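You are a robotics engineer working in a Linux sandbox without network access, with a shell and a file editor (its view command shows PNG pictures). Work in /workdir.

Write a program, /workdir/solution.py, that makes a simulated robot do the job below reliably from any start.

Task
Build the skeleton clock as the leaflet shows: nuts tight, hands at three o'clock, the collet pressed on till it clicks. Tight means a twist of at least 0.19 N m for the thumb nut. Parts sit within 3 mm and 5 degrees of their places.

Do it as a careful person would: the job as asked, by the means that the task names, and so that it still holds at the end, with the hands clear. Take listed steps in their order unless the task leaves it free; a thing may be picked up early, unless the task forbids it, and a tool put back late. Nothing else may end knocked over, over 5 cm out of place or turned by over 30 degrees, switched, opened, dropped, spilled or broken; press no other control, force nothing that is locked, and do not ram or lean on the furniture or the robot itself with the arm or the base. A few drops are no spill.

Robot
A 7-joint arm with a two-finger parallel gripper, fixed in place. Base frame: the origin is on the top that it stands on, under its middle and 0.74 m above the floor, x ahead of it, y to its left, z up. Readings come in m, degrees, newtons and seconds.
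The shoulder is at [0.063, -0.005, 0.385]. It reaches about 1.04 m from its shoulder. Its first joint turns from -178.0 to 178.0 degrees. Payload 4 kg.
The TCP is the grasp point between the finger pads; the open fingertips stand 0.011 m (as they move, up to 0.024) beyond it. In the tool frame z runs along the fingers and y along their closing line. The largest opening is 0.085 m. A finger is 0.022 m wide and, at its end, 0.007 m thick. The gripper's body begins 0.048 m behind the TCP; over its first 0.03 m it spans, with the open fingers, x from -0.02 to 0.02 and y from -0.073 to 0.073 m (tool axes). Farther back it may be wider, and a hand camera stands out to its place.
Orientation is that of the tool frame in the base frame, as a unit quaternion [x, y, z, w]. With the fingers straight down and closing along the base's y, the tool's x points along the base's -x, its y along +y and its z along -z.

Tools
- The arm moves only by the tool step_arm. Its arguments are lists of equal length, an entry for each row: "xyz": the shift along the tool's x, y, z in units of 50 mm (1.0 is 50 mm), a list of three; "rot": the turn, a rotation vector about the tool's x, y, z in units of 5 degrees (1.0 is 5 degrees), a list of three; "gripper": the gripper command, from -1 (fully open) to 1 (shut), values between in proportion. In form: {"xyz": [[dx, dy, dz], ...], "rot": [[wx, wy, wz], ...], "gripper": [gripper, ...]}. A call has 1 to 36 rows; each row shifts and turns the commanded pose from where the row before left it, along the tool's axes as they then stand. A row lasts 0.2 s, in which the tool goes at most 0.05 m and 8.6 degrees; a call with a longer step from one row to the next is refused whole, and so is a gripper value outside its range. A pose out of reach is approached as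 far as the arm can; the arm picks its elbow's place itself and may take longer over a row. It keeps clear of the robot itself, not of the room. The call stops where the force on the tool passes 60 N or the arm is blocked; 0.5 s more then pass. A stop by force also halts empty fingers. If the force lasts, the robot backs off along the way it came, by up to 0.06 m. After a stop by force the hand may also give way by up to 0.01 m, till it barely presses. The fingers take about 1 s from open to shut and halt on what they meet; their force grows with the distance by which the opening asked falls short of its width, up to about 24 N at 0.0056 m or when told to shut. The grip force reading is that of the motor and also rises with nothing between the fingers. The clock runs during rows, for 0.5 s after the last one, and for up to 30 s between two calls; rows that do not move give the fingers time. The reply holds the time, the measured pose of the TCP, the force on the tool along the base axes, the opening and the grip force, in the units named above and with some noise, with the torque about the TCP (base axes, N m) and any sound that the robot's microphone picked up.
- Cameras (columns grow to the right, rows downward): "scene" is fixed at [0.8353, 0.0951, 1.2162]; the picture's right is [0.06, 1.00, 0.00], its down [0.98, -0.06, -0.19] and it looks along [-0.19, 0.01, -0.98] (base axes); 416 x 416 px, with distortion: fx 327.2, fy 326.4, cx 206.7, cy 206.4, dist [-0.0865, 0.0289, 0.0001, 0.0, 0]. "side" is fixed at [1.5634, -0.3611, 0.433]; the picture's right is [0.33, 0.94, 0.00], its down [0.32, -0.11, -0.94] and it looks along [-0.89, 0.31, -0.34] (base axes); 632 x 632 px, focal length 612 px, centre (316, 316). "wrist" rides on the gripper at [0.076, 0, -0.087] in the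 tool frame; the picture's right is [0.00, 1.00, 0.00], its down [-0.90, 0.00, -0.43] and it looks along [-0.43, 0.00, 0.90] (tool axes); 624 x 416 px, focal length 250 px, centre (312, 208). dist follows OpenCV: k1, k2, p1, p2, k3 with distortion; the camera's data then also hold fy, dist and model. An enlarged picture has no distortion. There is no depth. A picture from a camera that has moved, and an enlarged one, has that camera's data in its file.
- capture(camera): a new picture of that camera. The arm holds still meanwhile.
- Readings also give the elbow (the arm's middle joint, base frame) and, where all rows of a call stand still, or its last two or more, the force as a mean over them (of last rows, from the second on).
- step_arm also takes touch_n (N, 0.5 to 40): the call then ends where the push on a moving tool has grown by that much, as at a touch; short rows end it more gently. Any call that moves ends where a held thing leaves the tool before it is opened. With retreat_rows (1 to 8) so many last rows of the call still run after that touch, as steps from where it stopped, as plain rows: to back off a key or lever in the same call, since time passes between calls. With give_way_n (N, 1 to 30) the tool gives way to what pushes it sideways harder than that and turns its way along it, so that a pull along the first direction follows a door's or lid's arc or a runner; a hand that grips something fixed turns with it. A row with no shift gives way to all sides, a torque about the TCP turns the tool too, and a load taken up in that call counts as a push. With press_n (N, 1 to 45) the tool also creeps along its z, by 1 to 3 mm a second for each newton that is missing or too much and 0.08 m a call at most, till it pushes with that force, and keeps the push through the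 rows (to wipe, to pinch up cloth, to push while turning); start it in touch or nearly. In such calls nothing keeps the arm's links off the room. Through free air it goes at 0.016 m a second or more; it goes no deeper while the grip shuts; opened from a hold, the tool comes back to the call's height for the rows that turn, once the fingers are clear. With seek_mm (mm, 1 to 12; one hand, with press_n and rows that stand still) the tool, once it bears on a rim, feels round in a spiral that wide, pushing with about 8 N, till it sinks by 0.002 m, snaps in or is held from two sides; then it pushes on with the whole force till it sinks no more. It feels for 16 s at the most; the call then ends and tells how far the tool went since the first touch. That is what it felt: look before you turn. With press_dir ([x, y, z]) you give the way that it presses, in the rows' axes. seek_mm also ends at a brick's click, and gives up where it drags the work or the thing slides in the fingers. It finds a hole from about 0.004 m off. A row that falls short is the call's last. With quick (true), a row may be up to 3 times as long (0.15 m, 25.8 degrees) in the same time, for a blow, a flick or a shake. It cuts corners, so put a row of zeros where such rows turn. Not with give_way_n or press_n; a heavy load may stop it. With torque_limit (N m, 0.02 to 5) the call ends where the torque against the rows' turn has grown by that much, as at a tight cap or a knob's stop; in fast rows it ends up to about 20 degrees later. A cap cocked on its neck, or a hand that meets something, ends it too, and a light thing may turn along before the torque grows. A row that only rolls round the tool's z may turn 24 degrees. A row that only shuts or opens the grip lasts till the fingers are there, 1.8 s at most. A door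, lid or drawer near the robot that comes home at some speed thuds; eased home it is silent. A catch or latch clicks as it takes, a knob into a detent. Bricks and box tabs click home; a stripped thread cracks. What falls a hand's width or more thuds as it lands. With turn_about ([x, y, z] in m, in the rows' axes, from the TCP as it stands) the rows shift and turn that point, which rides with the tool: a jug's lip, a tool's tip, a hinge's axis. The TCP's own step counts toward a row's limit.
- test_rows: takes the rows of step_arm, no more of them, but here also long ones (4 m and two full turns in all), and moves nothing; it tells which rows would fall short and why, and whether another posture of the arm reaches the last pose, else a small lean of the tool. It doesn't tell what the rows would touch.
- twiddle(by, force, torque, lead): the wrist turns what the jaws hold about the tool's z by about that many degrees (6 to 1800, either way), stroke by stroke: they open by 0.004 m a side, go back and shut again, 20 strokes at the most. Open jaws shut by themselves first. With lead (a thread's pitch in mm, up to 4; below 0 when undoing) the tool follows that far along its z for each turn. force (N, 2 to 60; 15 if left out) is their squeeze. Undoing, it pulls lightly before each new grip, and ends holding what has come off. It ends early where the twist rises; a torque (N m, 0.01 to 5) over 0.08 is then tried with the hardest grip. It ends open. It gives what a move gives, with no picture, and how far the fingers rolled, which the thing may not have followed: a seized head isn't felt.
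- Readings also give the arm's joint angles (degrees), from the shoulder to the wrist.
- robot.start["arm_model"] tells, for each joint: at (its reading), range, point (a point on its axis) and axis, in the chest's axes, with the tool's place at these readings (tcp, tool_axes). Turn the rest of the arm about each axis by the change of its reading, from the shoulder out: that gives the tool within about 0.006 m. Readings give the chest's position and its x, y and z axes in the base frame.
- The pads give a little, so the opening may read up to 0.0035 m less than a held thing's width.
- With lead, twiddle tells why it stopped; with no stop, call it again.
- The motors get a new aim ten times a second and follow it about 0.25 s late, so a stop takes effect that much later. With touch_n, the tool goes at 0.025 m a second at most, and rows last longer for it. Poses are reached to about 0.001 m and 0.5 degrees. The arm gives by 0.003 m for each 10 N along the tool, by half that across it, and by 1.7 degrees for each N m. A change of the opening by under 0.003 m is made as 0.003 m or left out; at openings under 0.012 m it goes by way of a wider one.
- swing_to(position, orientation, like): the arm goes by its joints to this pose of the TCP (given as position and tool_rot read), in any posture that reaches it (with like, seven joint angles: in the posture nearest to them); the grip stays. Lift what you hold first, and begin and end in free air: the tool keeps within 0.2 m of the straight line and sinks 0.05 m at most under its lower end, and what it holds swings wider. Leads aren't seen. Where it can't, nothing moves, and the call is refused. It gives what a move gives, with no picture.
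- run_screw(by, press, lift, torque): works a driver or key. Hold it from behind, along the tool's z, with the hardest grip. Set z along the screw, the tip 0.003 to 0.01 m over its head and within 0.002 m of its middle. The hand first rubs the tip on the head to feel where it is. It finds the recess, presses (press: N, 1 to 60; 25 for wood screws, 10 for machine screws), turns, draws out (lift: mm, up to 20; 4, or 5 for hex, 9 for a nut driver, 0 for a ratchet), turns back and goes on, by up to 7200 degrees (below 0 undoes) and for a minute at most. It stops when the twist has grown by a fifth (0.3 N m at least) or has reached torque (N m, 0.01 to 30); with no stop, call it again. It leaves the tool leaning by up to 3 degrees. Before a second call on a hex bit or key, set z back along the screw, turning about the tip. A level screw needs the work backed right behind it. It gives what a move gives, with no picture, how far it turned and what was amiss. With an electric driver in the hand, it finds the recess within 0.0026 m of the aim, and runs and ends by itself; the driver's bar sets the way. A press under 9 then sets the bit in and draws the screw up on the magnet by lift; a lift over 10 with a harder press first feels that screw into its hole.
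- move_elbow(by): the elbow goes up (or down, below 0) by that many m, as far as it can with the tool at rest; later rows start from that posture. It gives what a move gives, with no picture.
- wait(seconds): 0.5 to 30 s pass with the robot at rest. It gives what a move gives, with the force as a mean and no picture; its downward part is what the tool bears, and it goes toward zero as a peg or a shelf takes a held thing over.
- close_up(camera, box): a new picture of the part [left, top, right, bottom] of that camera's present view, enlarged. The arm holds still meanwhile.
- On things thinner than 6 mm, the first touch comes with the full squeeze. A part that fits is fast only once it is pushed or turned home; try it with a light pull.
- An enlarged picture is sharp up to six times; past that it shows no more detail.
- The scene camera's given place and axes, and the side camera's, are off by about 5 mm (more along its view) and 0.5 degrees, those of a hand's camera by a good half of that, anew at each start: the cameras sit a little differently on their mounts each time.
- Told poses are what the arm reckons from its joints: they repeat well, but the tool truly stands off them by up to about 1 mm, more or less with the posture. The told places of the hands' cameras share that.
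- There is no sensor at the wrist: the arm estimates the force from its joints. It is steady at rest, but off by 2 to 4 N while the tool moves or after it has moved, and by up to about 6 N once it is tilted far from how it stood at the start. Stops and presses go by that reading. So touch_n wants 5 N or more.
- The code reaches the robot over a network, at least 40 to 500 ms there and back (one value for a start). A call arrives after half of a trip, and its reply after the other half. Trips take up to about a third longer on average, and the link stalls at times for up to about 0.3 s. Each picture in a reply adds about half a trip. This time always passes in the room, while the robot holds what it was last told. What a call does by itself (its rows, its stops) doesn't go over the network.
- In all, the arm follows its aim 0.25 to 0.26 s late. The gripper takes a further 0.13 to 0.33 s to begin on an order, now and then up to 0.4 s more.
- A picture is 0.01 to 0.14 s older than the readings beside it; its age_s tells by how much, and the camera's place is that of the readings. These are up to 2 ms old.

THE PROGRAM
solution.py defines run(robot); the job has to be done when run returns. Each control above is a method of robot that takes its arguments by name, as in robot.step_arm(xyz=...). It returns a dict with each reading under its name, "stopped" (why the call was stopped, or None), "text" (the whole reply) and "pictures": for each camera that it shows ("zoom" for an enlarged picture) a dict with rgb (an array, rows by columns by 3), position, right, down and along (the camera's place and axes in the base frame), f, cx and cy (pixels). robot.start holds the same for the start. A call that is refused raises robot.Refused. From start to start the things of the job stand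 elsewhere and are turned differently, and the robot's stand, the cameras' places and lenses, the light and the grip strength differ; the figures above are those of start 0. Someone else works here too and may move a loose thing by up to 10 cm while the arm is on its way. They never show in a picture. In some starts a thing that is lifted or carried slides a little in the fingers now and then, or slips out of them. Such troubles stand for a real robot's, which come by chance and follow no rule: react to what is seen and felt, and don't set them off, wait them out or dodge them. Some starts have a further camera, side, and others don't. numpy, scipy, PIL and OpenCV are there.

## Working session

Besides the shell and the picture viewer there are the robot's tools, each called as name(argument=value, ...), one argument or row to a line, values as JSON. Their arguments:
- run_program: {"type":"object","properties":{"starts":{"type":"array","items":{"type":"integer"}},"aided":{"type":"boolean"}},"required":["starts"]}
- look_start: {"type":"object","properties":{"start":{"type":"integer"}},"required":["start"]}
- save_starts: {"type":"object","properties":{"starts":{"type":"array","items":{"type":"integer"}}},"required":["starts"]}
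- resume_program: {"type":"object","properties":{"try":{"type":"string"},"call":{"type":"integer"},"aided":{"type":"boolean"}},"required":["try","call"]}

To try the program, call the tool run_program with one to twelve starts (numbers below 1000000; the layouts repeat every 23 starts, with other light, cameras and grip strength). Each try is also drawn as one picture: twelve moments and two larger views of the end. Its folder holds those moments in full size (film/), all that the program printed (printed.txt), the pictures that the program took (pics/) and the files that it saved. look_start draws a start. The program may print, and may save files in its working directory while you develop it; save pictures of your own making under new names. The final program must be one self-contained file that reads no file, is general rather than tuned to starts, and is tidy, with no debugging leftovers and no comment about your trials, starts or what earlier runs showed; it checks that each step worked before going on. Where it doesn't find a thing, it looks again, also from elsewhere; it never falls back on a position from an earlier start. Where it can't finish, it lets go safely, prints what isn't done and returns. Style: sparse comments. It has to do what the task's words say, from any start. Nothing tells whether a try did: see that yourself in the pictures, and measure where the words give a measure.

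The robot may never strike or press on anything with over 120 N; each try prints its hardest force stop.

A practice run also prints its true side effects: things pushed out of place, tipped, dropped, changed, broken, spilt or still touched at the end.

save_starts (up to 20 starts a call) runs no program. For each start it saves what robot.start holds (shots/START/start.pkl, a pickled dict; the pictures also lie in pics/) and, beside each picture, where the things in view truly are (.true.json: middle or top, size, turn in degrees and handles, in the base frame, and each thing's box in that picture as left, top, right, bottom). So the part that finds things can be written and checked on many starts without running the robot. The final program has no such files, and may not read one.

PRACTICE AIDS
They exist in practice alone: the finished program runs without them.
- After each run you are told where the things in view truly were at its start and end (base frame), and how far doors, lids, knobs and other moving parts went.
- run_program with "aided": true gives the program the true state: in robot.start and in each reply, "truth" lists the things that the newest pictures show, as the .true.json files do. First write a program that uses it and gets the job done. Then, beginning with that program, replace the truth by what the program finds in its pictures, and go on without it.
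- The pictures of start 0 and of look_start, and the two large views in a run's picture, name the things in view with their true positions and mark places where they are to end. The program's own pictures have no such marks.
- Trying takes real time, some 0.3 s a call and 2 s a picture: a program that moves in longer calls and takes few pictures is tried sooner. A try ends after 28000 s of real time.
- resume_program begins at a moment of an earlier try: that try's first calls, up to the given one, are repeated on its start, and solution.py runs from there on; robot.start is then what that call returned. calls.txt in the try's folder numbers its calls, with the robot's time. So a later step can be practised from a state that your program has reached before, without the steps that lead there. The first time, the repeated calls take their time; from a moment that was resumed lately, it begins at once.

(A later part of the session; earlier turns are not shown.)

```bash
cd /workdir; cat src/c_arm.py src/d_plan.py
```

```text
# ---------------------------------------------------------------- the arm

SHOULDER, UPPER_ARM, FOREARM, HAND = np.array([60.0, 0, 385]), 421.0, 314.0, 310.0
FOLDED, STRETCHED = 254.0, 723.0
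MOUNT = frame(np.array([[0, 1, 0], [-0.9028, 0, -0.43], [-0.43, 0, 0.9028]]).T, (76.2, 0, -86.5))
OPEN, PAD = 85.0, 11.0


class Setback(Exception):
    """A step did not work out; the job takes it up again."""


class Gone(Setback):
    """A thing is not where it was thought to be."""


class Missing(Exception):
    """A part is nowhere to be seen."""


def tool_at(point, heading, tilt, roll=0.0):
    """The camera's side faces heading; the fingers lean that way by tilt and across it by roll."""
    return at(*point) @ rz(heading) @ rx(180 + roll) @ ry(tilt)


def azimuth(point):
    return bearing(point[:2] - SHOULDER[:2])


def polar(T):
    """A tool pose as azimuth, radius, height, heading from the azimuth, tilt and roll."""
    tilt, roll = np.degrees([np.arctan2(T[2, 0], -T[2, 2]), np.arcsin(np.clip(-T[2, 1], -1, 1))])
    heading = wrap(bearing(T[:2, 1]) + 90 - azimuth(T[:, 3]))
    return np.array([azimuth(T[:, 3]), flat(T[:3, 3] - SHOULDER), T[2, 3], heading, tilt, roll])


def from_polar(turn, radius, height, heading=0.0, tilt=0.0, roll=0.0):
    return tool_at(carry(at(*SHOULDER[:2]) @ rz(turn), (radius, 0, height)), turn + heading, tilt, roll)


def wrist_of(T):
    return T[:3, 3] - HAND * T[:3, 2] - SHOULDER


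def within_reach(T):
    """The pose, lowered or pushed outward as far as the arm's span demands."""
    wrist = wrist_of(T)
    sink = min(0, np.sqrt(max(STRETCHED ** 2 - flat(wrist) ** 2, 0)) - wrist[2])
    push = max(0, np.sqrt(max(FOLDED ** 2 - wrist[2] ** 2, 0)) / flat(wrist) - 1)
    return at(*push * wrist[:2], sink) @ T


def elbow_of(wrist):
    span = norm(wrist)
    rise = np.arccos(np.clip((UPPER_ARM ** 2 + span ** 2 - FOREARM ** 2) / (2 * UPPER_ARM * span), -1, 1))
    slope = np.arcsin(wrist[2] / span) + rise
    return UPPER_ARM * np.r_[np.cos(slope) * wrist[:2] / flat(wrist), np.sin(slope)]


def reachable(T):
    wrist = wrist_of(T)
    if not FOLDED < norm(wrist) < STRETCHED or abs(bearing(wrist)) > 85 or abs(polar(T)[3]) > 155:
        return False
    return (wrist - elbow_of(wrist)) @ T[:3, 2] > FOREARM * np.cos(np.radians(108))


def sidelong(T):
    """How far the fingers lean out of the arm's plane."""
    x, y, _ = wrist_of(T)
    return np.degrees(np.arcsin(np.clip((x * T[1, 2] - y * T[0, 2]) / np.hypot(x, y), -1, 1)))


def forearm_sweep(T):
    """Points where the forearm may be; the elbow swings aside when the fingers lean sidelong."""
    wrist = wrist_of(T)
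    forearm = np.linspace(wrist, elbow_of(wrist), 8)
    return SHOULDER + np.concatenate([carry(rotor(k * sidelong(T) * wrist / norm(wrist)), forearm) for k in (0, 0.7, 1.4)])


def fingertip(width):
    """How far the fingertips stand beyond the TCP."""
    return 11 + np.sqrt(57.15 ** 2 - (width / 2 - 5.35) ** 2) - 43.4


def hand_boxes(narrow, wide):
    """The room that the hand takes at openings from narrow to wide: corners in (x, |y|, z)."""
    a, b, tip = narrow / 2, wide / 2, fingertip(narrow)
    links = np.linspace((b + 32, tip - 37), (max(b + 32, 68), tip - 78), 4)
    return np.array([
        [(-PAD, a, tip - 38), (PAD, b + 8, tip)],
        [(-PAD, a, tip - 38), (PAD, b + 14, tip - 11)],
        [(-20, a, -63), (20, b + 14, tip - 37)],
        *[[(-14, a, -98), (14, y, z)] for y, z in links],
        [(-38, 0, -140), (38, 43, -63)],
        [(-64, 0, -125), (98, 20, -72)],
        [(0, 0, -172), (80, 48, -138)],
        [(-48, 0, -360), (48, 48, -140)]])


@lru_cache(maxsize=None)
def finger_shape(width):
    s = Shape(1.0, None)
    for (x0, y0, z0), (x1, y1, z1) in hand_boxes(width, width)[:-3]:
        for a, b in ((y0, y1), (-y1, -y0)):
            s.block(np.array([(x0, a), (x1, a), (x1, b), (x0, b)]), z0, z1)
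    return s


def gaps(boxes, points):
    """The distance of each point, given in the tool's frame, from the nearest box."""
    q = np.c_[points[:, 0], np.abs(points[:, 1]), points[:, 2]][:, None]
    return norm(np.maximum(np.maximum(boxes[:, 0] - q, q - boxes[:, 1]), 0), axis=2).min(1)


def lowest(boxes, T):
    up = T[2, :3]
    return T[2, 3] + (np.minimum(boxes[:, 0] * up, boxes[:, 1] * up)[:, ::2].sum(1) - abs(up[1]) * boxes[:, 1, 1]).min()


class Arm:
    """The robot, in the frame that its hand camera measures in."""

    def __init__(self, robot):
        self.robot, self.skews, self.seating, self.opening = robot, [], np.eye(4), OPEN
        self.note(robot.start)

    def note(self, reply):
        self.reply = reply
        skew = np.median(self.skews[-9:], axis=0) if self.skews else 0
        self.T = frame(Rotation.from_quat(reply['tool_rot']).as_matrix(), 1000 * np.array(reply['position']) + skew)
        self.aim, self.width, self.push = self.T, 1000 * reply['grip_width'], reply['ft_force'][2]
        return reply

    def rows(self, poses, step=45.0, turn=8.0, rest=0):
        shifts, turns, T = [], [], self.aim
        for goal in poses:
            shift, spin = goal[:3, 3] - T[:3, 3], rotvec(inv(T) @ goal)
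            n = int(max(norm(shift) / step, norm(spin) / turn)) + 1
            for _ in range(n):
                shifts.append((shift @ T[:3, :3] / n / 50).tolist())
                turns.append((spin / n / 5).tolist())
                T = at(*shift / n) @ T @ rotor(spin / n)
        return shifts + [[0.0] * 3] * rest, turns + [[0.0] * 3] * rest

    def move(self, *poses, step=45.0, turn=8.0, rest=0, **guard):
        """Goes through the poses in straight lines; gives the reason if it was stopped."""
        shifts, turns = self.rows(poses, step, turn, rest)
        for i in range(0, len(shifts), 36):
            grip = [1 - 2 * self.opening / OPEN] * len(shifts[i:i + 36])
            self.note(self.robot.step_arm(xyz=shifts[i:i + 36], rot=turns[i:i + 36], gripper=grip, **guard))
            if self.reply['stopped']:
                return self.reply['stopped']
        if max(self.miss(poses[-1])) < 2.5:
            self.aim = midway(self.T, poses[-1])

    def shift(self, x=0.0, y=0.0, z=0.0, **how):
        return self.move(at(x, y, z) @ self.aim, **how)

    def miss(self, goal):
        return norm(goal[:3, 3] - self.T[:3, 3]), norm(rotvec(inv(self.T) @ goal))

    def settle(self, goal, within=0.5):
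        for _ in range(3):
            distance, angle = self.miss(goal)
            if distance < within and angle < 0.35:
                break
            self.move(goal, step=15, rest=2)

    def lower(self, depth, step=4.0):
        """Goes down till it bears on something; tells whether it does."""
        goal, idle = self.aim[2, 3] - depth, self.push
        for _ in range(4):
            height = self.T[2, 3]
            if not self.shift(z=goal - self.aim[2, 3], step=step, rest=2, touch_n=8):
                break
            if self.push > idle + 4 or self.T[2, 3] > height - 0.7:
                return True
        return self.push > idle + 2.5

    def straighten(self):
        """Raises the elbow where it has drifted aside."""
        if abs(self.reply['joint angles'][2]) > 30:
            self.note(self.robot.move_elbow(by=0.2))

    @property
    def flipped(self):
        return abs(self.reply['joint angles'][4]) > 100

    def unwind(self, T):
        """Takes up the arm's usual posture at a pose in free air."""
        self.note(self.robot.move_elbow(by=0.2))
        if max(self.miss(T)) > 5 or np.abs(self.reply['joint angles'])[[2, 4, 6]].max() > 45:
            usual = [float(azimuth(T[:, 3])), 35, 0, 60, 0, 85, 0]
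            self.note(self.robot.swing_to(position=(T[:3, 3] / 1000).tolist(), like=usual,
                                          orientation=Rotation.from_matrix(T[:3, :3]).as_quat().tolist()))

    def seek(self):
        """Feels round for a pin's way into the held thing."""
        self.shift(rest=3, press_n=8, seek_mm=4, press_dir=(-self.T[2, :3]).tolist())

    def press(self, force):
        """Pushes along the fingers; tells whether something clicked."""
        self.shift(rest=8, press_n=force)
        return any(sound in str(self.reply.get('heard')) for sound in ('click', 'snap'))

    def twiddle(self, angle, torque):
        """Screws a nut on; tells whether the twist rose to that torque."""
        self.note(self.robot.twiddle(by=angle, force=15, torque=torque, lead=1.0))
        self.opening = self.width
        return 'torque asked' in (self.reply['stopped'] or '')

    def grip(self, opening):
        self.opening = opening
        self.shift()

    def look(self, point=None, half=None):
        """A picture from the hand, enlarged to show about half mm around point."""
        box = np.array([0, 0, 624, 416])
        if point is not None:
            view = Picture(np.zeros((1, 1, 3)), 250, (312, 208), self.T @ MOUNT)
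            size = np.clip(half * view.f / max(view.depth(point), 30), 42, 208) * np.array([1.5, 1])
            middle = np.clip(view.project(point), size, box[2:] - size)
            box = np.round(np.r_[middle - size, middle + size])
        picture = Picture.taken(self.robot.close_up(camera='wrist', box=[int(v) for v in box])['pictures']['zoom'])
        self.T = picture.T @ inv(MOUNT)
        self.skews.append(self.T[:3, 3] - 1000 * np.array(self.reply['position']))
        picture.T = picture.T @ self.seating
        picture.blockers = [(finger_shape(round(self.width)), self.T)]
        return picture

    def overview(self):
        tiles = []
        for u, v in 136 * np.indices((3, 3)).reshape(2, -1).T:
            reply = self.robot.close_up(camera='scene', box=[int(u), int(v), int(u) + 144, int(v) + 144])
            tiles.append(Picture.taken(reply['pictures']['zoom']))
        return stitched(tiles)


# ---------------------------------------------------------------- planning

# A place to pinch: its middle, its width, how far the fingers may pass it, the normal of its faces if flat.
Hold = namedtuple('Hold', 'point width depth normal', defaults=[None])
# A way to be rid of a held thing: its goals for a grasp, and the costs of the steps that follow, at least and by goal.
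Way = namedtuple('Way', 'goals most_tilt detour sequel', defaults=[78, 0, lambda goal: 0])
HUB = Hold((0, 0, 40), 12, 10)
BOSS = [Hold((0, 0, 6.3), 14, 4.5), Hold((0, 0, 8.3), 14, 3), Hold((0, 0, 3), 14, 3), Hold((0, 0, 5), 10, 4.5, UP)]
HOLDS = {
    'pillar': [Hold((0, 0, 36), 15.8, 14), Hold((0, 0, 42), 15.8, 7), Hold((0, 0, 24), 48, 6, UP)],
    'nut': [Hold((0, 0, 7), 24.8, 4.5), Hold((0, 0, 4.5), 24.8, 4.5), Hold((0, 0, 5.9), 11.7, 7, UP)],
    'collet': [Hold((0, 0, 6.6), 13.8, 4.5), Hold((0, 0, 4), 13.8, 4.5), Hold((0, 0, 6.6), COLLET_TOP, 4.5, UP)],
    'barrel': [HUB, Hold((0, 0, 15.3), 71.4, 7)], 'copper gear': [HUB, Hold((0, 0, 22), 61.4, 7)],
    'brass gear': [HUB, Hold((0, 0, 27), 51.4, 7)], 'escape gear': [HUB, Hold((0, 0, 32), 43, 7)],
    'anchor': [HUB, Hold((0, 0, 44), 12, 4.5), Hold((0, 0, 16), 12, 10)],
    'bell': [Hold((0, 0, 24.5), 14, 3), Hold((0, 0, 4), 51.4, 3)],
    'hour hand': BOSS, 'minute hand': BOSS, 'plate': [Hold((0, -22, 2), 12, 4.5, (1, 0, 0))],
    'ring': [Hold((0, -22.7, 8.5), 6, 4.5, (1, 0, 0)), *[Hold((x, 0, 8.5), 6, 4.5, (0, 1, 0)) for x in (-23, 23)]],
}
PLAY = 7.0
DEPTHS = [(11, 14), (11, 10), (11, 7), (11, 4.5), (8, 6), (8, 4.5), (11, 3), (6, 4.5), (8, 3), (5, 3), (4, 2), (11, 0.5)]
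MOST_TILT = {'nut': 3, 'plate': 27, 'ring': 27}
OVERHANG = {'plate': 10, 'collet': 7.5, 'nut': 6}  # how far the fingers may reach below a thing that they put down


@lru_cache(maxsize=None)
def bulk(name):
    shape = SHAPES[name]
    _, first = np.unique(np.floor(shape.cloud[:, :3] / (1.6 * shape.pitch)), axis=0, return_index=True)
    return shape.cloud[first, :3]


def stand_points():
    plate = np.mgrid[0:134:7, -128:223:7, 68:101:16].reshape(3, -1).T
    column = [circle(30) * 55 + (60, 0, z) for z in range(100, 440, 15)]
    foot = [circle(100) * 125 + (0, 0, z) for z in range(0, 68, 10)]
    return np.concatenate([plate, *column, *foot])


class Thing:
    def __init__(self, name, T, doubt=5.0):
        self.name, self.shape, self.T, self.doubt = name, SHAPES[name], T, doubt
        self.fitted, self.moved, self.trouble = False, False, 0

    @property
    def middle(self):
        return carry(self.T, self.shape.middle)

    @property
    def points(self):
        return carry(self.T, bulk(self.name))

    def obstacle(self, snug):
        """Its points, and the margin to keep from them; in a snug place the leaflet's edges may be brushed."""
        if self.name == 'tray':
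            return (self.points - 0.5 * UP, 0.0) if snug else (self.points - 2.5 * UP, 2.0)
        if self.name == 'leaflet' and snug:
            return self.middle + 0.96 * (self.points - self.middle), 0.0
        return self.points, 0.0 if snug else self.doubt + 4 * (self.name == 'leaflet')


def clearance(places, thing):
    return flat(places[:, None] - thing.points[::3]).min(1)


class Room:
    """What the hand has to keep clear of."""
    STAND = stand_points()

    def __init__(self, things=(), bumps=(), snug=False):
        self.parts = [(self.STAND, 4.0)] + [(bump, 1.0) for bump in bumps] + [t.obstacle(snug) for t in things]
        self.balls = np.array([(*p.mean(0), norm(p - p.mean(0), axis=1).max() + margin) for p, margin in self.parts])
        self.tall, self.snug = [t.points[t.points[:, 2] > 120] for t in things if t.name == 'leaflet'], snug

    def crowding(self, T, boxes, least=0.7, easy=8.0):
        """A cost for nearness to things, infinite where the hand comes nearer than least."""
        back, cost = inv(T), 0.0
        low, high = boxes[:, 0].min(0), boxes[:, 1].max(0)
        low[1] = -high[1]
        for i in np.nonzero(gaps(boxes, carry(back, self.balls[:, :3])) < self.balls[:, 3] + easy)[0]:
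            points, margin = carry(back, self.parts[i][0]), self.parts[i][1]
            points = points[((points > low - easy - margin) & (points < high + easy + margin)).all(1)]
            gap = gaps(boxes, points).min(initial=1e3) - margin
            if gap < least:
                return np.inf
            cost += max(0, easy - gap) ** 2 / 8
        if wrist_of(T)[2] < -60 and any(cdist(points, forearm_sweep(T)).min() < 55 for points in self.tall):
            return np.inf
        return cost

    def clear(self, T, boxes, least):
        return self.crowding(T, boxes, least, least) < np.inf

    def in_sight(self, eye, point):
        ray = eye - point
        for points, _ in self.parts:
            along = (points - point) @ ray / (ray @ ray)
            if ((norm(points - point - np.outer(along, ray), axis=1) < 14) & (along > 0.25) & (along < 1)).any():
                return False
        return True

    def route(self, start, goal, boxes, wound):
        """Poses from start, with the wrist wound that far, to goal: up, across as low as is clear, and down."""
        def column(end, height):
            """Where to go up or down, so as to miss the stand's overhang."""
            for out in (0, 15, 30, 50, 80):
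                foot = end + (0, out, 0, 0, 0, 0)
                if all(stand.clear(from_polar(*foot[:2], z, *foot[3:]), boxes, 0.5) for z in np.linspace(end[2], height, 6)):
                    return foot
            return end

        stand, ends = Room(), (polar(start), polar(goal))
        ends[0][3] = wound + wrap(ends[0][3] - wound)
        least = 75 if flat(goal[:, 3] - start[:, 3]) > 160 else 18
        for height in max(start[2, 3], goal[2, 3]) + np.array([0, 20, 45, 75, 110, 150, 200, 260]):
            a, b = (column(end, height) for end in ends)
            change = np.abs(b - a) * (np.radians(max(a[1], b[1])), 1, 0, 5, 5, 5)
            n = int(max(norm(change[:2]), norm(change[3:])) / 38) + 1
            across = [within_reach(from_polar(*c[:2], height, *c[3:])) for c in np.linspace(a, b, n + 1)]
            if all(lowest(boxes, T) > least and self.clear(T, boxes, 10) for T in across[1:-1]):
                if all(self.clear(T, boxes, 0.5) for T in (across[0], across[-1])):
                    break
        way_out, way_in = ([from_polar(*foot)] if foot[1] > end[1] else [] for foot, end in zip((a, b), ends))
        return way_out + across + way_in + [goal]


def squared(held, hold):
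    """The pose in the tool that a thing takes once the fingers have shut on it."""
    axis = held[:3, :3] @ (UP if hold.normal is None else hold.normal)
    aligned = axis * ((1, 0, 1) if hold.normal is None else (0, 1, 0))
    point = carry(held, hold.point)
    turn = Rotation.align_vectors([aligned], [axis])[0].as_matrix()
    return frame(turn, point * (1, 0, 1)) @ at(*-point) @ held


class Grasp:
    """A tool pose at a thing, with the thing's pose in the tool and where it is to go."""

    def __init__(self, thing, hold, tool):
        self.thing, self.hold, self.tool, self.held = thing, hold, tool, inv(tool) @ thing.T
        span = hold.width + 2 * hold.depth * np.tan(np.radians(norm(rotvec(squared(self.held, hold) @ inv(self.held)))))
        self.opening = float(np.clip(span + PLAY, 14, OPEN))
        self.boxes = hand_boxes(min(span + 2.2, OPEN), self.opening + 1)
        self.origin, self.tries, self.doubted = thing.T, 0, False
        self.cost = self.goal = self.aside = None

    def retreat(self, gap):
        """The way back along the fingers till their tips are that far short of the thing."""
        points = carry(self.held, bulk(self.thing.name))
        return at(z=points[np.abs(points[:, 0]) < 25, 2].min() - gap - fingertip(self.hold.width))


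def awkwardness(T):
    heading, tilt, roll = polar(T)[3:]
    crouch = max(0, 400 - norm(wrist_of(T))) * max(0, tilt) / 1500
    return (heading / 50) ** 2 + abs(tilt) / 8 + (sidelong(T) / 15) ** 2 + abs(roll) + crouch


def pinches(thing, hold, floor, heading, tilt, roll):
    """The grasps from that direction that are clear of the thing's other pieces and of the floor, the deepest first."""
    for across, depth in DEPTHS:
        if depth <= hold.depth and (across == PAD or tilt):
            offset = at((PAD - across) * np.sign(tilt), 0, depth - fingertip(hold.width))
            grasp = Grasp(thing, hold, tool_at(carry(thing.T, hold.point), heading, tilt, roll) @ offset)
            if not (reachable(grasp.tool) and reachable(at(z=22) @ grasp.tool)):
                break
            if lowest(grasp.boxes, grasp.tool) > floor + 1.4:
                if gaps(grasp.boxes, carry(grasp.held, bulk(thing.name))).min() > 0.5:
                    grasp.cost = 0.5 * (PAD - across) + 6 * (1 - depth / hold.depth)
                    grasp.held = squared(grasp.held, hold)
                    yield grasp


def headings(thing, hold, roll):
    """The headings from which the hold can be pinched with that roll."""
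    if hold.normal is not None:
        normal = thing.T[:3, :3] @ hold.normal
        return [bearing(normal) + a for a in (-90, 90) if abs(normal[2]) < 0.5 and abs(roll) < 10]
    if 12 < lean(thing.T) < 168:
        return [bearing(thing.T[:2, 2]) + a for a in (0, 180) if abs(roll) < 10]
    tippable = thing.name == 'pillar' and thing.points[:, 2].min() < 4 and abs(roll) > 10
    return [azimuth(thing.middle) + a for a in range(-150, 151, 15) if tippable or not roll]


def grasps(thing, room, tilt, roll):
    floor = min(thing.points[:, 2].min(), TRAY_TOP + 1) if thing.name == 'plate' else thing.points[:, 2].min()
    for rank, hold in enumerate(HOLDS[thing.name]):
        if rank and lean(thing.T) < 12 and thing.name not in ('ring', 'pillar') and not room.snug:
            break
        for heading in headings(thing, hold, roll):
            for grasp in islice(pinches(thing, hold, floor, heading, tilt, roll), None if room.snug else 1):
                grasp.cost += 3 * rank + awkwardness(grasp.tool) + room.crowding(grasp.tool, grasp.boxes)
                passing = at(z=22) @ grasp.tool, at(z=50) @ grasp.tool, grasp.tool @ grasp.retreat(25)
                if grasp.cost < np.inf and all(room.clear(T, grasp.boxes, 0.7) for T in passing):
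                    yield grasp
                    break


def seats(pose, grasp):
    """The poses that will do for the held thing at its seat."""
    return [pose @ rz(a) for a in range(0, 360, 360 if grasp.thing.shape.period == 360 else 15)]


def rests(spots, slant, grasp):
    """Poses in which the held thing rests on one of the spots, leaning by slant, or else as it lay."""
    across = grasp.held[1, :3] * (1, 1, 0)
    if slant is None or norm(across) > 0.5:
        T = frame(grasp.origin[:3, :3]) if slant is None else rotor(slant * across / norm(across))
        T = grounded(grasp.thing.shape, rz(-90 - bearing((T @ inv(grasp.held))[:2, 1])) @ T)
        for spot, heading in product(spots, range(-90, 91, 30)):
            yield at(*spot) @ rz(azimuth(spot) + heading) @ T


@lru_cache(maxsize=None)
def rolled(shape, down):
    """The turn that a thing makes when it is let go with that side down."""
    points = shape.cloud[:, :3]
    corners, now = points[ConvexHull(points).vertices] - points.mean(0), np.array(down) / norm(down)
    for _ in range(60):
        lever = np.cross(corners[(corners @ now).argmax()], now)
        now = carry(rotor(2 * lever / (norm(lever) + 1e-9)), now)
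    return frame(Rotation.align_vectors([down], [now])[0].as_matrix())


def settled(shape, T):
    """Where a thing that is let go at T comes to rest, allowing for a little more lean."""
    if lean(T) < 3:
        return T
    middle, floor = carry(T, shape.middle), carry(T, shape.cloud[::3, :3])[:, 2].min()
    T = rotor(6 * np.cross(UP, T[:3, 2]) / flat(T[:3, 2] + 1e-9)) @ T
    return at(*middle[:2], floor) @ grounded(shape, T @ rolled(shape, tuple(np.round(-T[2, :3], 2))))


def best_goal(grasp, way, room, bound=np.inf):
    """The cost and the pose of the way's handiest goal, if that costs less than bound."""
    def possible(goal):
        floor = carry(goal, bulk(grasp.thing.name))[:, 2].min() - OVERHANG.get(grasp.thing.name, 0)
        return 180 - lean(goal @ back) <= way.most_tilt and lowest(grasp.boxes, goal @ back) > floor + 0.7

    best, back = (bound, None), inv(grasp.held)
    goals = [(awkwardness(goal @ back), goal) for goal in takewhile(possible, way.goals(grasp))]
    for cost, goal in sorted(goals, key=itemgetter(0)):
        if cost < best[0] and reachable(goal @ back) and reachable(at(z=70) @ goal @ back):
            cost += room.crowding(goal @ back, grasp.boxes)
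            if cost < best[0]:
                best = min(best, (cost + way.sequel(goal), goal), key=itemgetter(0))
    return best


def plan(thing, ways, room, heading=0, rolls=(0, -5, 5, -9, 9, -22, 22, -29, 29)):
    """The handiest grasp for any of the ways, for a hand that has that heading now."""
    @lru_cache(maxsize=None)
    def options(tilt, roll):
        found = [grasp for T in poses for grasp in grasps(Thing(thing.name, T), room, tilt, roll)]
        for grasp in found:
            grasp.cost += abs(polar(grasp.tool)[3] - heading) / 60
        return sorted(found, key=lambda grasp: grasp.cost)[:None if thing.shape.period == 360 else 4 * len(poses)]

    poses = [thing.T] + [thing.T @ at(z=48) @ rx(180)] * bool(thing.name == 'pillar' and lean(thing.T) > 45)
    slants = product(range(-50, 66, 5), rolls)
    slants = sorted((abs(tilt) / (4 if lean(thing.T) < 12 else 8) + abs(roll), tilt, roll) for tilt, roll in slants)
    least, best = np.inf, None
    for way, (bound, tilt, roll) in product(ways, slants):
        for grasp in options(tilt, roll) if way.detour + bound < least else ():
            cost, goal = best_goal(grasp, way, room, least - way.detour - grasp.cost)
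            if goal is not None:
                least, best, grasp.goal, grasp.aside = way.detour + grasp.cost + cost, grasp, goal, way.detour > 0
    if best:
        thing.T, best.thing, best.cost = best.origin, thing, least
    return best


def ways_for(thing, seat, spots, room):
    """To the seat; else to a spot where it stands up; else to one from which it can be stood up next."""
    def stands(goal):
        return 0 if lean(settled(thing.shape, goal)) < 12 else np.inf

    def rightable(goal):
        T = settled(thing.shape, goal)
        sides = np.r_[T[:3, 2], T[2, :2] * (thing.shape.period == 360)]
        key = tuple(np.round(np.r_[carry(T, thing.shape.middle) / 10, 3 * sides]))
        if key not in known:
            known[key] = plan(Thing(thing.name, T), ways[:6], room, rolls=[0])
        askew = abs(wrap(bearing(T[:2, 2]) - azimuth(T[:, 3]))) / 4 + abs(polar(T)[1] - 450) / 10
        return abs(lean(T) - lean(goal)) / 2 + (0 if known[key] else 50 + lean(T) / 2 + askew)

    known, aside = {}, partial(partial, rests, spots)
    ways = [Way(partial(seats, seat), MOST_TILT.get(thing.name, 36), 0), Way(aside(0), detour=25)]
    ways += [Way(aside(slant), detour=35 + abs(slant) / 4, sequel=stands) for slant in (40, -40, 22, -22)]
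    ways += [Way(aside(side * slant), detour=60 + slant / 4, sequel=rightable)
             for slant in (55, 72, 90, 100) for side in (1, -1) if lean(thing.T) > slant + 20]
    return ways + [Way(aside(None), detour=95, sequel=rightable)]
```

```bash
cd /workdir; cat src/e_bench.py
```

```text
# ---------------------------------------------------------------- finding things

# A step of the leaflet: the part, its seat on the slate, and the top of the pins that it goes over.
Step = namedtuple('Step', 'name seat top')
STEPS = [
    *[Step('pillar', at(*spot, SLATE_TOP), 79) for spot in STUDS],
    Step('barrel', at(*BARREL, SLATE_TOP), 77),
    Step('copper gear', at(*CENTRE, SLATE_TOP), 108),
    Step('brass gear', at(*THIRD, SLATE_TOP), 71),
    Step('escape gear', at(*ESCAPE, SLATE_TOP), 71),
    Step('anchor', at(*ANCHOR, SLATE_TOP + 1), 71),
    Step('plate', at(z=PLATE_TOP - 4), 108),
    Step('bell', at(*POST, 36), 68),
    *[Step('nut', at(*spot, PLATE_TOP), 79) for spot in STUDS],
    Step('ring', at(z=PLATE_TOP + 0.5), 108),
    Step('hour hand', at(z=78.8) @ rz(-90), 108),
    Step('minute hand', at(z=88.5), 108),
    Step('collet', at(z=98.8), 108),
]
KIT = Counter([step.name for step in STEPS] + ['slate', 'leaflet', 'tray', 'tray'])
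LOOKALIKES = [('pillar', 'nut', 'collet'), ('barrel', 'copper gear', 'brass gear'),
              ('anchor', 'hour hand', 'minute hand'), ('escape gear', 'bell'), ('plate',), ('ring',)]
TINTED, SMALL = sum(LOOKALIKES[:3], ()), sum(LOOKALIKES[:4], ())


def lookalikes(name):
    return next(group for group in LOOKALIKES if name in group)


def parallax(point, A, B):
    a, b = A[:3, 3] - point, B[:3, 3] - point
    return np.degrees(np.arctan2(norm(np.cross(a, b)), a @ b))


class Bench:
    """Keeps track of what lies where, and moves the hand among it."""

    def __init__(self, robot):
        self.arm, self.things, self.bumps, self.mirages, self.hints = Arm(robot), [], [], [], []
        self.slate = self.grasp = self.drift = self.spots = None
        self.surveys = 0

    def room(self, without=None, snug=False):
        return Room([t for t in self.things if t is not without], self.bumps, snug)

    def named(self, name):
        return [t for t in self.things if t.name == name and not t.fitted]

    @property
    def missing(self):
        return list((KIT - Counter(t.name for t in self.things)).elements())

    def support(self, points, inset=0.0):
        """The height of the slate, tray or table under each point."""
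        heights = np.zeros(np.shape(points)[:-1])
        for thing, low, high, top in ([(self.slate, (-75, -99), (75, 150), SLATE_TOP)] * bool(self.slate) +
                                      [(tray, -TRAY, TRAY, TRAY_TOP) for tray in self.named('tray')]):
            places = carry(inv(thing.T), points)[..., :2]
            heights = np.maximum(heights, top * (np.minimum(places - low, high - places).min(-1) > inset))
        return heights

    def intrudes(self, name, T):
        """Whether such a thing at T would reach into its support, or be one that is fitted already."""
        thing = Thing(name, T)
        return (self.support(thing.points, 6) - thing.points[:, 2]).max() > 3.5 or any(
            other.fitted and other.name == name and norm(other.middle - thing.middle) < 12 for other in self.things)

    def floors(self, thing):
        """The heights that the thing may be lying on."""
        heights = {*self.support(thing.points, -4)}
        if min(abs(thing.points[:, 2].min() - height) for height in heights) > 2:
            heights.add(thing.points[:, 2].min())
        if thing.name == 'plate':
            heights = {0, PLATE_REST, thing.points[:, 2].min()}
        elif self.support(thing.middle) == SLATE_TOP and thing.doubt > 4:
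            heights |= {SLATE_TOP} | {round(t.T[2, 3] + t.shape.painted[:, 2].max()) for t in self.things
                                      if t.fitted and t.name in ('plate', 'ring')}
        return heights

    def in_front(self, point):
        """Whether that is on the work's side of the leaflet; behind it the room is unknown."""
        return all(carry(inv(leaflet.T), point)[1] < 60 for leaflet in self.named('leaflet'))

    def boxes(self):
        boxes = hand_boxes(0, max(self.arm.width, self.arm.opening))
        if self.grasp:
            points = carry(self.grasp.held, bulk(self.grasp.thing.name))
            points[:, 1] = np.abs(points[:, 1])
            boxes = np.r_[boxes, [[points.min(0) * (1, 0, 1), points.max(0)]]]
        return boxes

    def check_grip(self):
        if self.grasp and self.arm.width < 2:
            thing, place, self.grasp = self.grasp.thing, self.arm.T[:3, 3], None
            thing.T, thing.doubt = at(*place[:2], self.support(place)) @ at(*-thing.shape.middle * (1, 1, 0)), 15.0
            self.arm.opening = 40
            if flat(place - self.slate.middle) < 160:
                self.slate.doubt = 1.0
            raise Setback(f'the {thing.name} slipped out')

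    def head_for(self, goal):
        arm = self.arm
        arm.straighten()
        route = self.room(self.grasp and self.grasp.thing).route(arm.aim, goal, self.boxes(), arm.reply['joint angles'][6])
        stopped = arm.move(*route, step=40, rest=3)
        self.check_grip()
        return not stopped and max(arm.miss(goal)) < 3.5

    def travel(self, goal):
        if self.arm.flipped or not self.head_for(goal):
            aloft = from_polar(np.clip(azimuth(self.arm.T[:, 3]), -50, 50), 540, 380)
            self.head_for(aloft)
            if self.arm.T[2, 3] > 300:
                self.arm.unwind(aloft)
            if not self.head_for(goal):
                raise Setback('the arm did not get there')

    def look(self, point=None, half=None):
        picture = self.arm.look(point, half)
        if self.grasp:
            self.grasp.thing.T = self.arm.T @ self.grasp.held
        near = self.arm.T[:3, 3] if point is None else point
        picture.blockers += [(t.shape, t.T) for t in self.things if t.doubt <= 1 and t.name not in ('tray', 'leaflet')
                             and norm(t.middle - near) < t.shape.radius + 90]
        return picture

    def view(self, point, half, distance=100, unlike=None):
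        """A picture of what lies around point, from another direction than that of the camera unlike."""
        def cost(T):
            return awkwardness(T) + self.arm.miss(T)[1] / 40 + self.arm.miss(T)[0] / 200 + norm(T[:3, 3] - point) / 15

        self.arm.opening = self.arm.opening if self.grasp else 60
        room, boxes = self.room(self.grasp and self.grasp.thing), self.boxes()
        poses = [tool_at(point, azimuth(point) + heading, tilt) @ at(-15, side, -distance - more)
                 for heading in range(-90, 91, 30) for tilt in (-15, 0, 15, 30, 45)
                 for side in (-85, 85) for more in (0, 40, 90, 150)]
        for T in sorted(poses, key=cost):
            if unlike is None or parallax(point, T @ MOUNT, unlike) > 28:
                if reachable(T) and lowest(boxes, T) > 40 and room.clear(T, boxes, 10):
                    if room.in_sight((T @ MOUNT)[:3, 3], point):
                        self.travel(T)
                        return self.look(point, half)
        raise Gone('there is no place to look from')

    # -- from afar

    def gather(self, picture, names, centre, radius, surplus, fallen=False):
        """Looks for those things of the named kinds that are not accounted for."""
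        missing = [name for name in self.missing if name in names]
        cells = (busy_cells if fallen else grid_cells)(picture, missing, centre, radius)
        for _, name, T in discover(picture, missing, cells, surplus, fallen):
            thing = Thing(name, T)
            height = self.support(thing.middle) if name in HOLDS else 0
            thing.doubt = 15.0 if height == SLATE_TOP else 5.0
            height = PLATE_REST if name == 'plate' and height == TRAY_TOP else height
            height += thing.middle[2] - thing.points[:, 2].min()
            thing.T = at(*picture.meet(picture.project(thing.middle), height) - thing.middle) @ T
            self.things.append(thing)

    def gather_rest(self, picture, names, centre, radius):
        """Looks for plain steel and for what has fallen over, wherever the hand is not in the way."""
        from_hand = picture.depth(self.arm.T[:3, 3]) < 200
        for low, high in hand_boxes(0, self.arm.width)[:-3] if from_hand else self.boxes():
            for side in (-1, 1):
                corners = np.array(list(product(*zip(low - 4, high + 4)))) * (1, side, 1)
                picture.claim_hull(carry(self.arm.T, corners))
        self.gather(picture, names, centre, radius, -0.1, fallen=True)

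    def survey(self):
        """Takes stock with the fixed camera, the arm drawn back."""
        self.travel(from_polar((np.clip(azimuth(self.arm.T[:, 3]), -40, 40), -55, 55)[self.surveys % 3], 240, 450))
        self.surveys += 1
        picture = self.arm.overview()
        if self.drift is not None:
            picture.T = self.drift @ picture.T
        for thing in list(self.things):
            settled = thing.fitted or thing.name not in KIT or thing is self.slate and thing.doubt < 5
            if not settled and not (self.grasp and thing is self.grasp.thing):
                score, T = search(picture, thing.shape, [thing.T], 25)[0]
                if score < 0.8 * plain(thing.name) or flat(T[:, 3] - thing.T[:, 3]) > 12:
                    self.things.remove(thing)
        self.claim(picture, [t for t in self.things if t.name in ('leaflet', 'slate')])
        self.gather(picture, ['slate', 'leaflet'], (450, 0), 700, 0.05)
        if self.slate not in self.things:
            self.adopt_slate(picture)
        table, within = table_mask(picture, self.slate.T)
        picture.blank(~within)
        bare, middle = picture.copy(), self.slate.middle
        bare.blank(picture.claimed)
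        self.claim(bare, self.named('tray'))
        self.gather(bare, ['tray'], middle, 500, 0)
        parts = [t for t in self.things + self.mirages if t.name in HOLDS]
        self.claim(picture, parts)
        self.gather(picture, ['plate', 'ring'], middle, 650, 0.1)
        for plate in self.named('plate'):
            if self.support(plate.middle) == TRAY_TOP and not self.named('rack'):
                self.things.append(Thing('rack', plate.T @ at(z=-PLATE_REST)))
        self.claim(picture, self.named('rack'))
        self.gather(picture, TINTED, middle, 700, 0.05)
        picture.claim_hull(Room.STAND)
        self.gather_rest(picture, SMALL, middle, 700)
        self.hints = [spot for spot, _ in busy_spots(picture, middle, 700)]
        self.chart(picture, table)

    def adopt_slate(self, picture):
        if not self.named('slate'):
            self.things += [self.slate] * bool(self.slate)
            raise Setback('the slate is not in view')
        found = self.named('slate')[0]
        found.T = register([picture], found.shape, found.T, None)[0]
        if self.slate:
            self.move_clock(found.T @ inv(self.slate.T))
        self.slate = found

    @staticmethod
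    def claim(picture, things):
        for thing in things:
            picture.claim(thing.shape, thing.T)

    def chart(self, picture, table):
        """Notes places to put things down, each with the radius that is free around it."""
        grid = np.array([from_polar(a, r, 0)[:3, 3] for r in range(300, 621, 20) for a in np.arange(-120, 121, 1200 / r)])
        free = picture.value(cv2.distanceTransform(np.uint8(table), cv2.DIST_L2, 3), grid) * picture.depth(grid) / picture.f
        for tray in self.named('tray'):
            inset = (TRAY - np.abs(carry(inv(tray.T), grid)[:, :2])).min(1)
            grid[inset > 0, 2], free[inset > 0] = TRAY_TOP, inset[inset > 0]
        for thing in self.things:
            if thing.name != 'tray':
                free = np.minimum(free, clearance(grid, thing) - 25 * (lean(thing.T) > 7))
        free = np.minimum(free, flat(grid[:, None] - Room.STAND[::9]).min(1) - 110)
        self.spots = np.c_[grid, free][(free > 12) & [self.in_front(spot) for spot in grid]]

    def free_spots(self, thing):
        spots, free = self.spots[:, :3], self.spots[:, 3]
        for other in self.things:
            if other is not thing and other.name != 'tray':
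                free = np.minimum(free, clearance(spots, other))
        spare, chosen = free - flat(bulk(thing.name) - thing.shape.middle).max(), []
        for i in np.argsort(flat(spots - thing.middle) / 30 + 2 * spots[:, 2] - np.minimum(spare, 30)):
            if spare[i] > 8 and len(chosen) < 7 and all(norm(spots[i] - spot) > 30 + 20 * len(chosen) for spot in chosen):
                chosen.append(spots[i])
        return chosen

    def scan(self, point, name, radius):
        """Looks for a missing part around point with the hand's camera."""
        point = np.r_[point[:2], 0]
        picture = self.view(point, radius + 35, radius + 60)
        self.claim(picture, [t for t in self.things + self.mirages if t.name not in ('slate', 'tray')])
        self.gather(picture, {name} & {*TINTED}, point, radius, 0.15)
        self.gather_rest(picture, [name], point, radius)

    def looks(self, name):
        """The ways to look for a missing part, the likeliest first."""
        for mirage in [t for t in self.mirages if t.name == name][-1:]:
            yield partial(self.scan, mirage.middle, name, 130)
        for forget in (False, False, True):
            if forget:
                self.mirages.clear()
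            yield self.survey
            for other in [t for t in self.things if t.name in lookalikes(name) and t.doubt > 1.5]:
                yield partial(self.identify, other)
            for spot in sorted(filter(self.in_front, self.hints), key=lambda spot: flat(spot - self.slate.middle)):
                yield partial(self.things.append, Thing(name, at(*spot[:2], self.support(spot)), 10.0))
        for radius, step in ((480, 28), (720, 19), (270, 45)):
            for turn in step * np.array([0, 1, -1, 2, -2]):
                spot = from_polar(azimuth(self.slate.middle) + turn, radius, 0)[:3, 3]
                if self.in_front(spot):
                    yield partial(self.scan, spot, name, 170)

    def find(self, name, seat):
        """A loose part of that kind, near the seat if there are several, and close pictures of it."""
        looks = self.looks(name)
        for _ in range(50):
            if self.named(name):
                thing = min(self.named(name), key=lambda t: flat(t.middle - seat) * (1 + t.trouble))
                thing.trouble += 1
                try:
                    return thing, self.identify(thing)
                except Setback as setback:
                    if thing.name == name:
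                        self.things.remove(thing)
                        self.mirages += [thing] * isinstance(setback, Gone)
            if name in self.missing:
                with suppress(Setback):
                    next(looks, lambda: None)()
        raise Missing(f'no loose {name} is to be found')

    # -- the slate

    @property
    def landmark(self):
        """The piece of the clock that shows best where it stands."""
        return next((t for t in self.things if t.name == 'plate' and t.fitted), self.slate)

    def move_clock(self, shift):
        for thing in self.things:
            if thing.fitted or thing is self.slate:
                thing.T = shift @ thing.T

    def clock_stays(self, picture, T):
        here, nearby = (search(picture, self.landmark.shape, [T], reach, 0.4)[0][0] for reach in (2, 40))
        return here > 0.4 and nearby < here + 0.15

    def calibrate(self):
        """Measures where the clock stands, and how the camera sits on the hand, from several sides."""
        mark, arm, pictures = self.landmark, self.arm, []
        middle = carry(self.slate.T, (0, 30, 40))
        for heading, tilt, side in ((0, 0, 100), (-65, 0, 0), (0, 14, 0), (65, 0, 0), (0, 0, -100), (0, -12, 0)):
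            T = tool_at(middle, azimuth(middle) + heading, tilt) @ at(-35, side, -165)
            while not self.room(self.grasp and self.grasp.thing).clear(T, self.boxes(), 15):
                T = at(z=20) @ T
            if reachable(T):
                self.travel(T)
                pictures.append(self.look(middle, 150))
        mount = freedom((3,) * 3, (0.2,) * 3) if self.drift is None else None
        T, correction = register(pictures, mark.shape, mark.T, mount)
        for picture in pictures:
            picture.T = picture.T @ correction
        if sum(self.clock_stays(picture, T) for picture in pictures) < len(pictures) - 1:
            self.slate.doubt = 5.0
            self.survey()
            raise Setback('the slate has moved')
        guess = mark.middle
        self.move_clock(T @ inv(mark.T))
        arm.seating, self.slate.doubt = arm.seating @ correction, 0.0
        if self.drift is None:
            self.drift = at(*(mark.middle - guess)[:2])
            self.spots[:, :3] = carry(self.drift, self.spots[:, :3])
            for thing in self.things:
                if thing is not mark:
                    thing.T = self.drift @ thing.T
        return pictures

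    # -- from close by

    def refresh(self, picture, thing):
        """Brings the loose things around this one up to date."""
        for other in sorted(self.things, key=lambda t: -t.shape.radius):
            near = norm(other.middle - thing.middle) < other.shape.radius + 70
            if near and other.doubt > 1 and other not in (thing, self.slate):
                coarse = min(1, 2.5 / other.shape.grain)
                T = search(picture, other.shape, [other.T], 12, coarse)[0][1]
                T = fit([picture], other.shape, T, FLAT, other.shape.grain * coarse, 0.5)
                if rate([picture], other.shape, T) > plain(other.name):
                    other.T, other.doubt = T, 1.0

    def identify(self, thing):
        """Settles from close by what the thing is and how it lies; gives the pictures."""
        def glance(pictures, name, T):
            return credit(pictures, name, T) / plain(name)

        def best(judge, options):
            return max(((judge(pictures, name, T) + 0.03 * (name == thing.name) - 0.45 * self.intrudes(name, T), name, T)
                        for name, T in options), key=itemgetter(0))

        spots, reach = [(*thing.middle[:2], z) for z in self.floors(thing)], 18 + max(thing.doubt, 4)
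        thing.doubt, half = max(thing.doubt, 5.0), max(75, thing.shape.radius + 30)
        pictures = [self.view(thing.middle, half, 100 + thing.shape.radius / 3)]
        self.refresh(pictures[0], thing)
        kinds = [name for name in lookalikes(thing.name) if self.named(name) or name in self.missing]
        options = [(name, upright_near(pictures[0], SHAPES[name], spot, reach)) for name in kinds for spot in spots]
        score, name, T = best(glance, options)
        doubtful = score < 1.3 or name == thing.name and (lean(thing.T) > 7 or thing.moved or thing.trouble > 1 or name == 'collet')
        if doubtful and name in SMALL:
            options += [(kind, T) for kind in {name, thing.name} for spot in spots
                        for T in fallen_near(pictures[0], SHAPES[kind], spot, reach)]
            score, name, T = best(glance, options)
        if score > 0.8 and (doubtful or lean(T) > 7 or self.support(thing.middle) == SLATE_TOP):
            options = [option for option in options if glance(pictures, *option) > 0.6 * score]
            pictures.append(self.view(carry(T, SHAPES[name].middle), half, unlike=pictures[0].T))
            score, name, T = best(merit, [(kind, triangulate(pictures, SHAPES[kind], T)) for kind, T in options])
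        if score < 1:
            raise Gone(f'the {thing.name} is not where it was')
        thing.T, thing.doubt = T, 1.5
        if name != thing.name:
            self.rename(thing, name)
            raise Setback(f'that is the {name}')
        return pictures

    def rename(self, thing, name):
        """Gives the thing its true name; another that bore it wrongly takes the old one."""
        doubtful = [other for other in self.named(name) if other.doubt > 1]
        if sum(other.name == name for other in self.things) >= KIT[name] and doubtful:
            self.things.remove(doubtful[-1])
            self.things.append(Thing(thing.name, doubtful[-1].T))
        thing.name, thing.shape = name, SHAPES[name]
```

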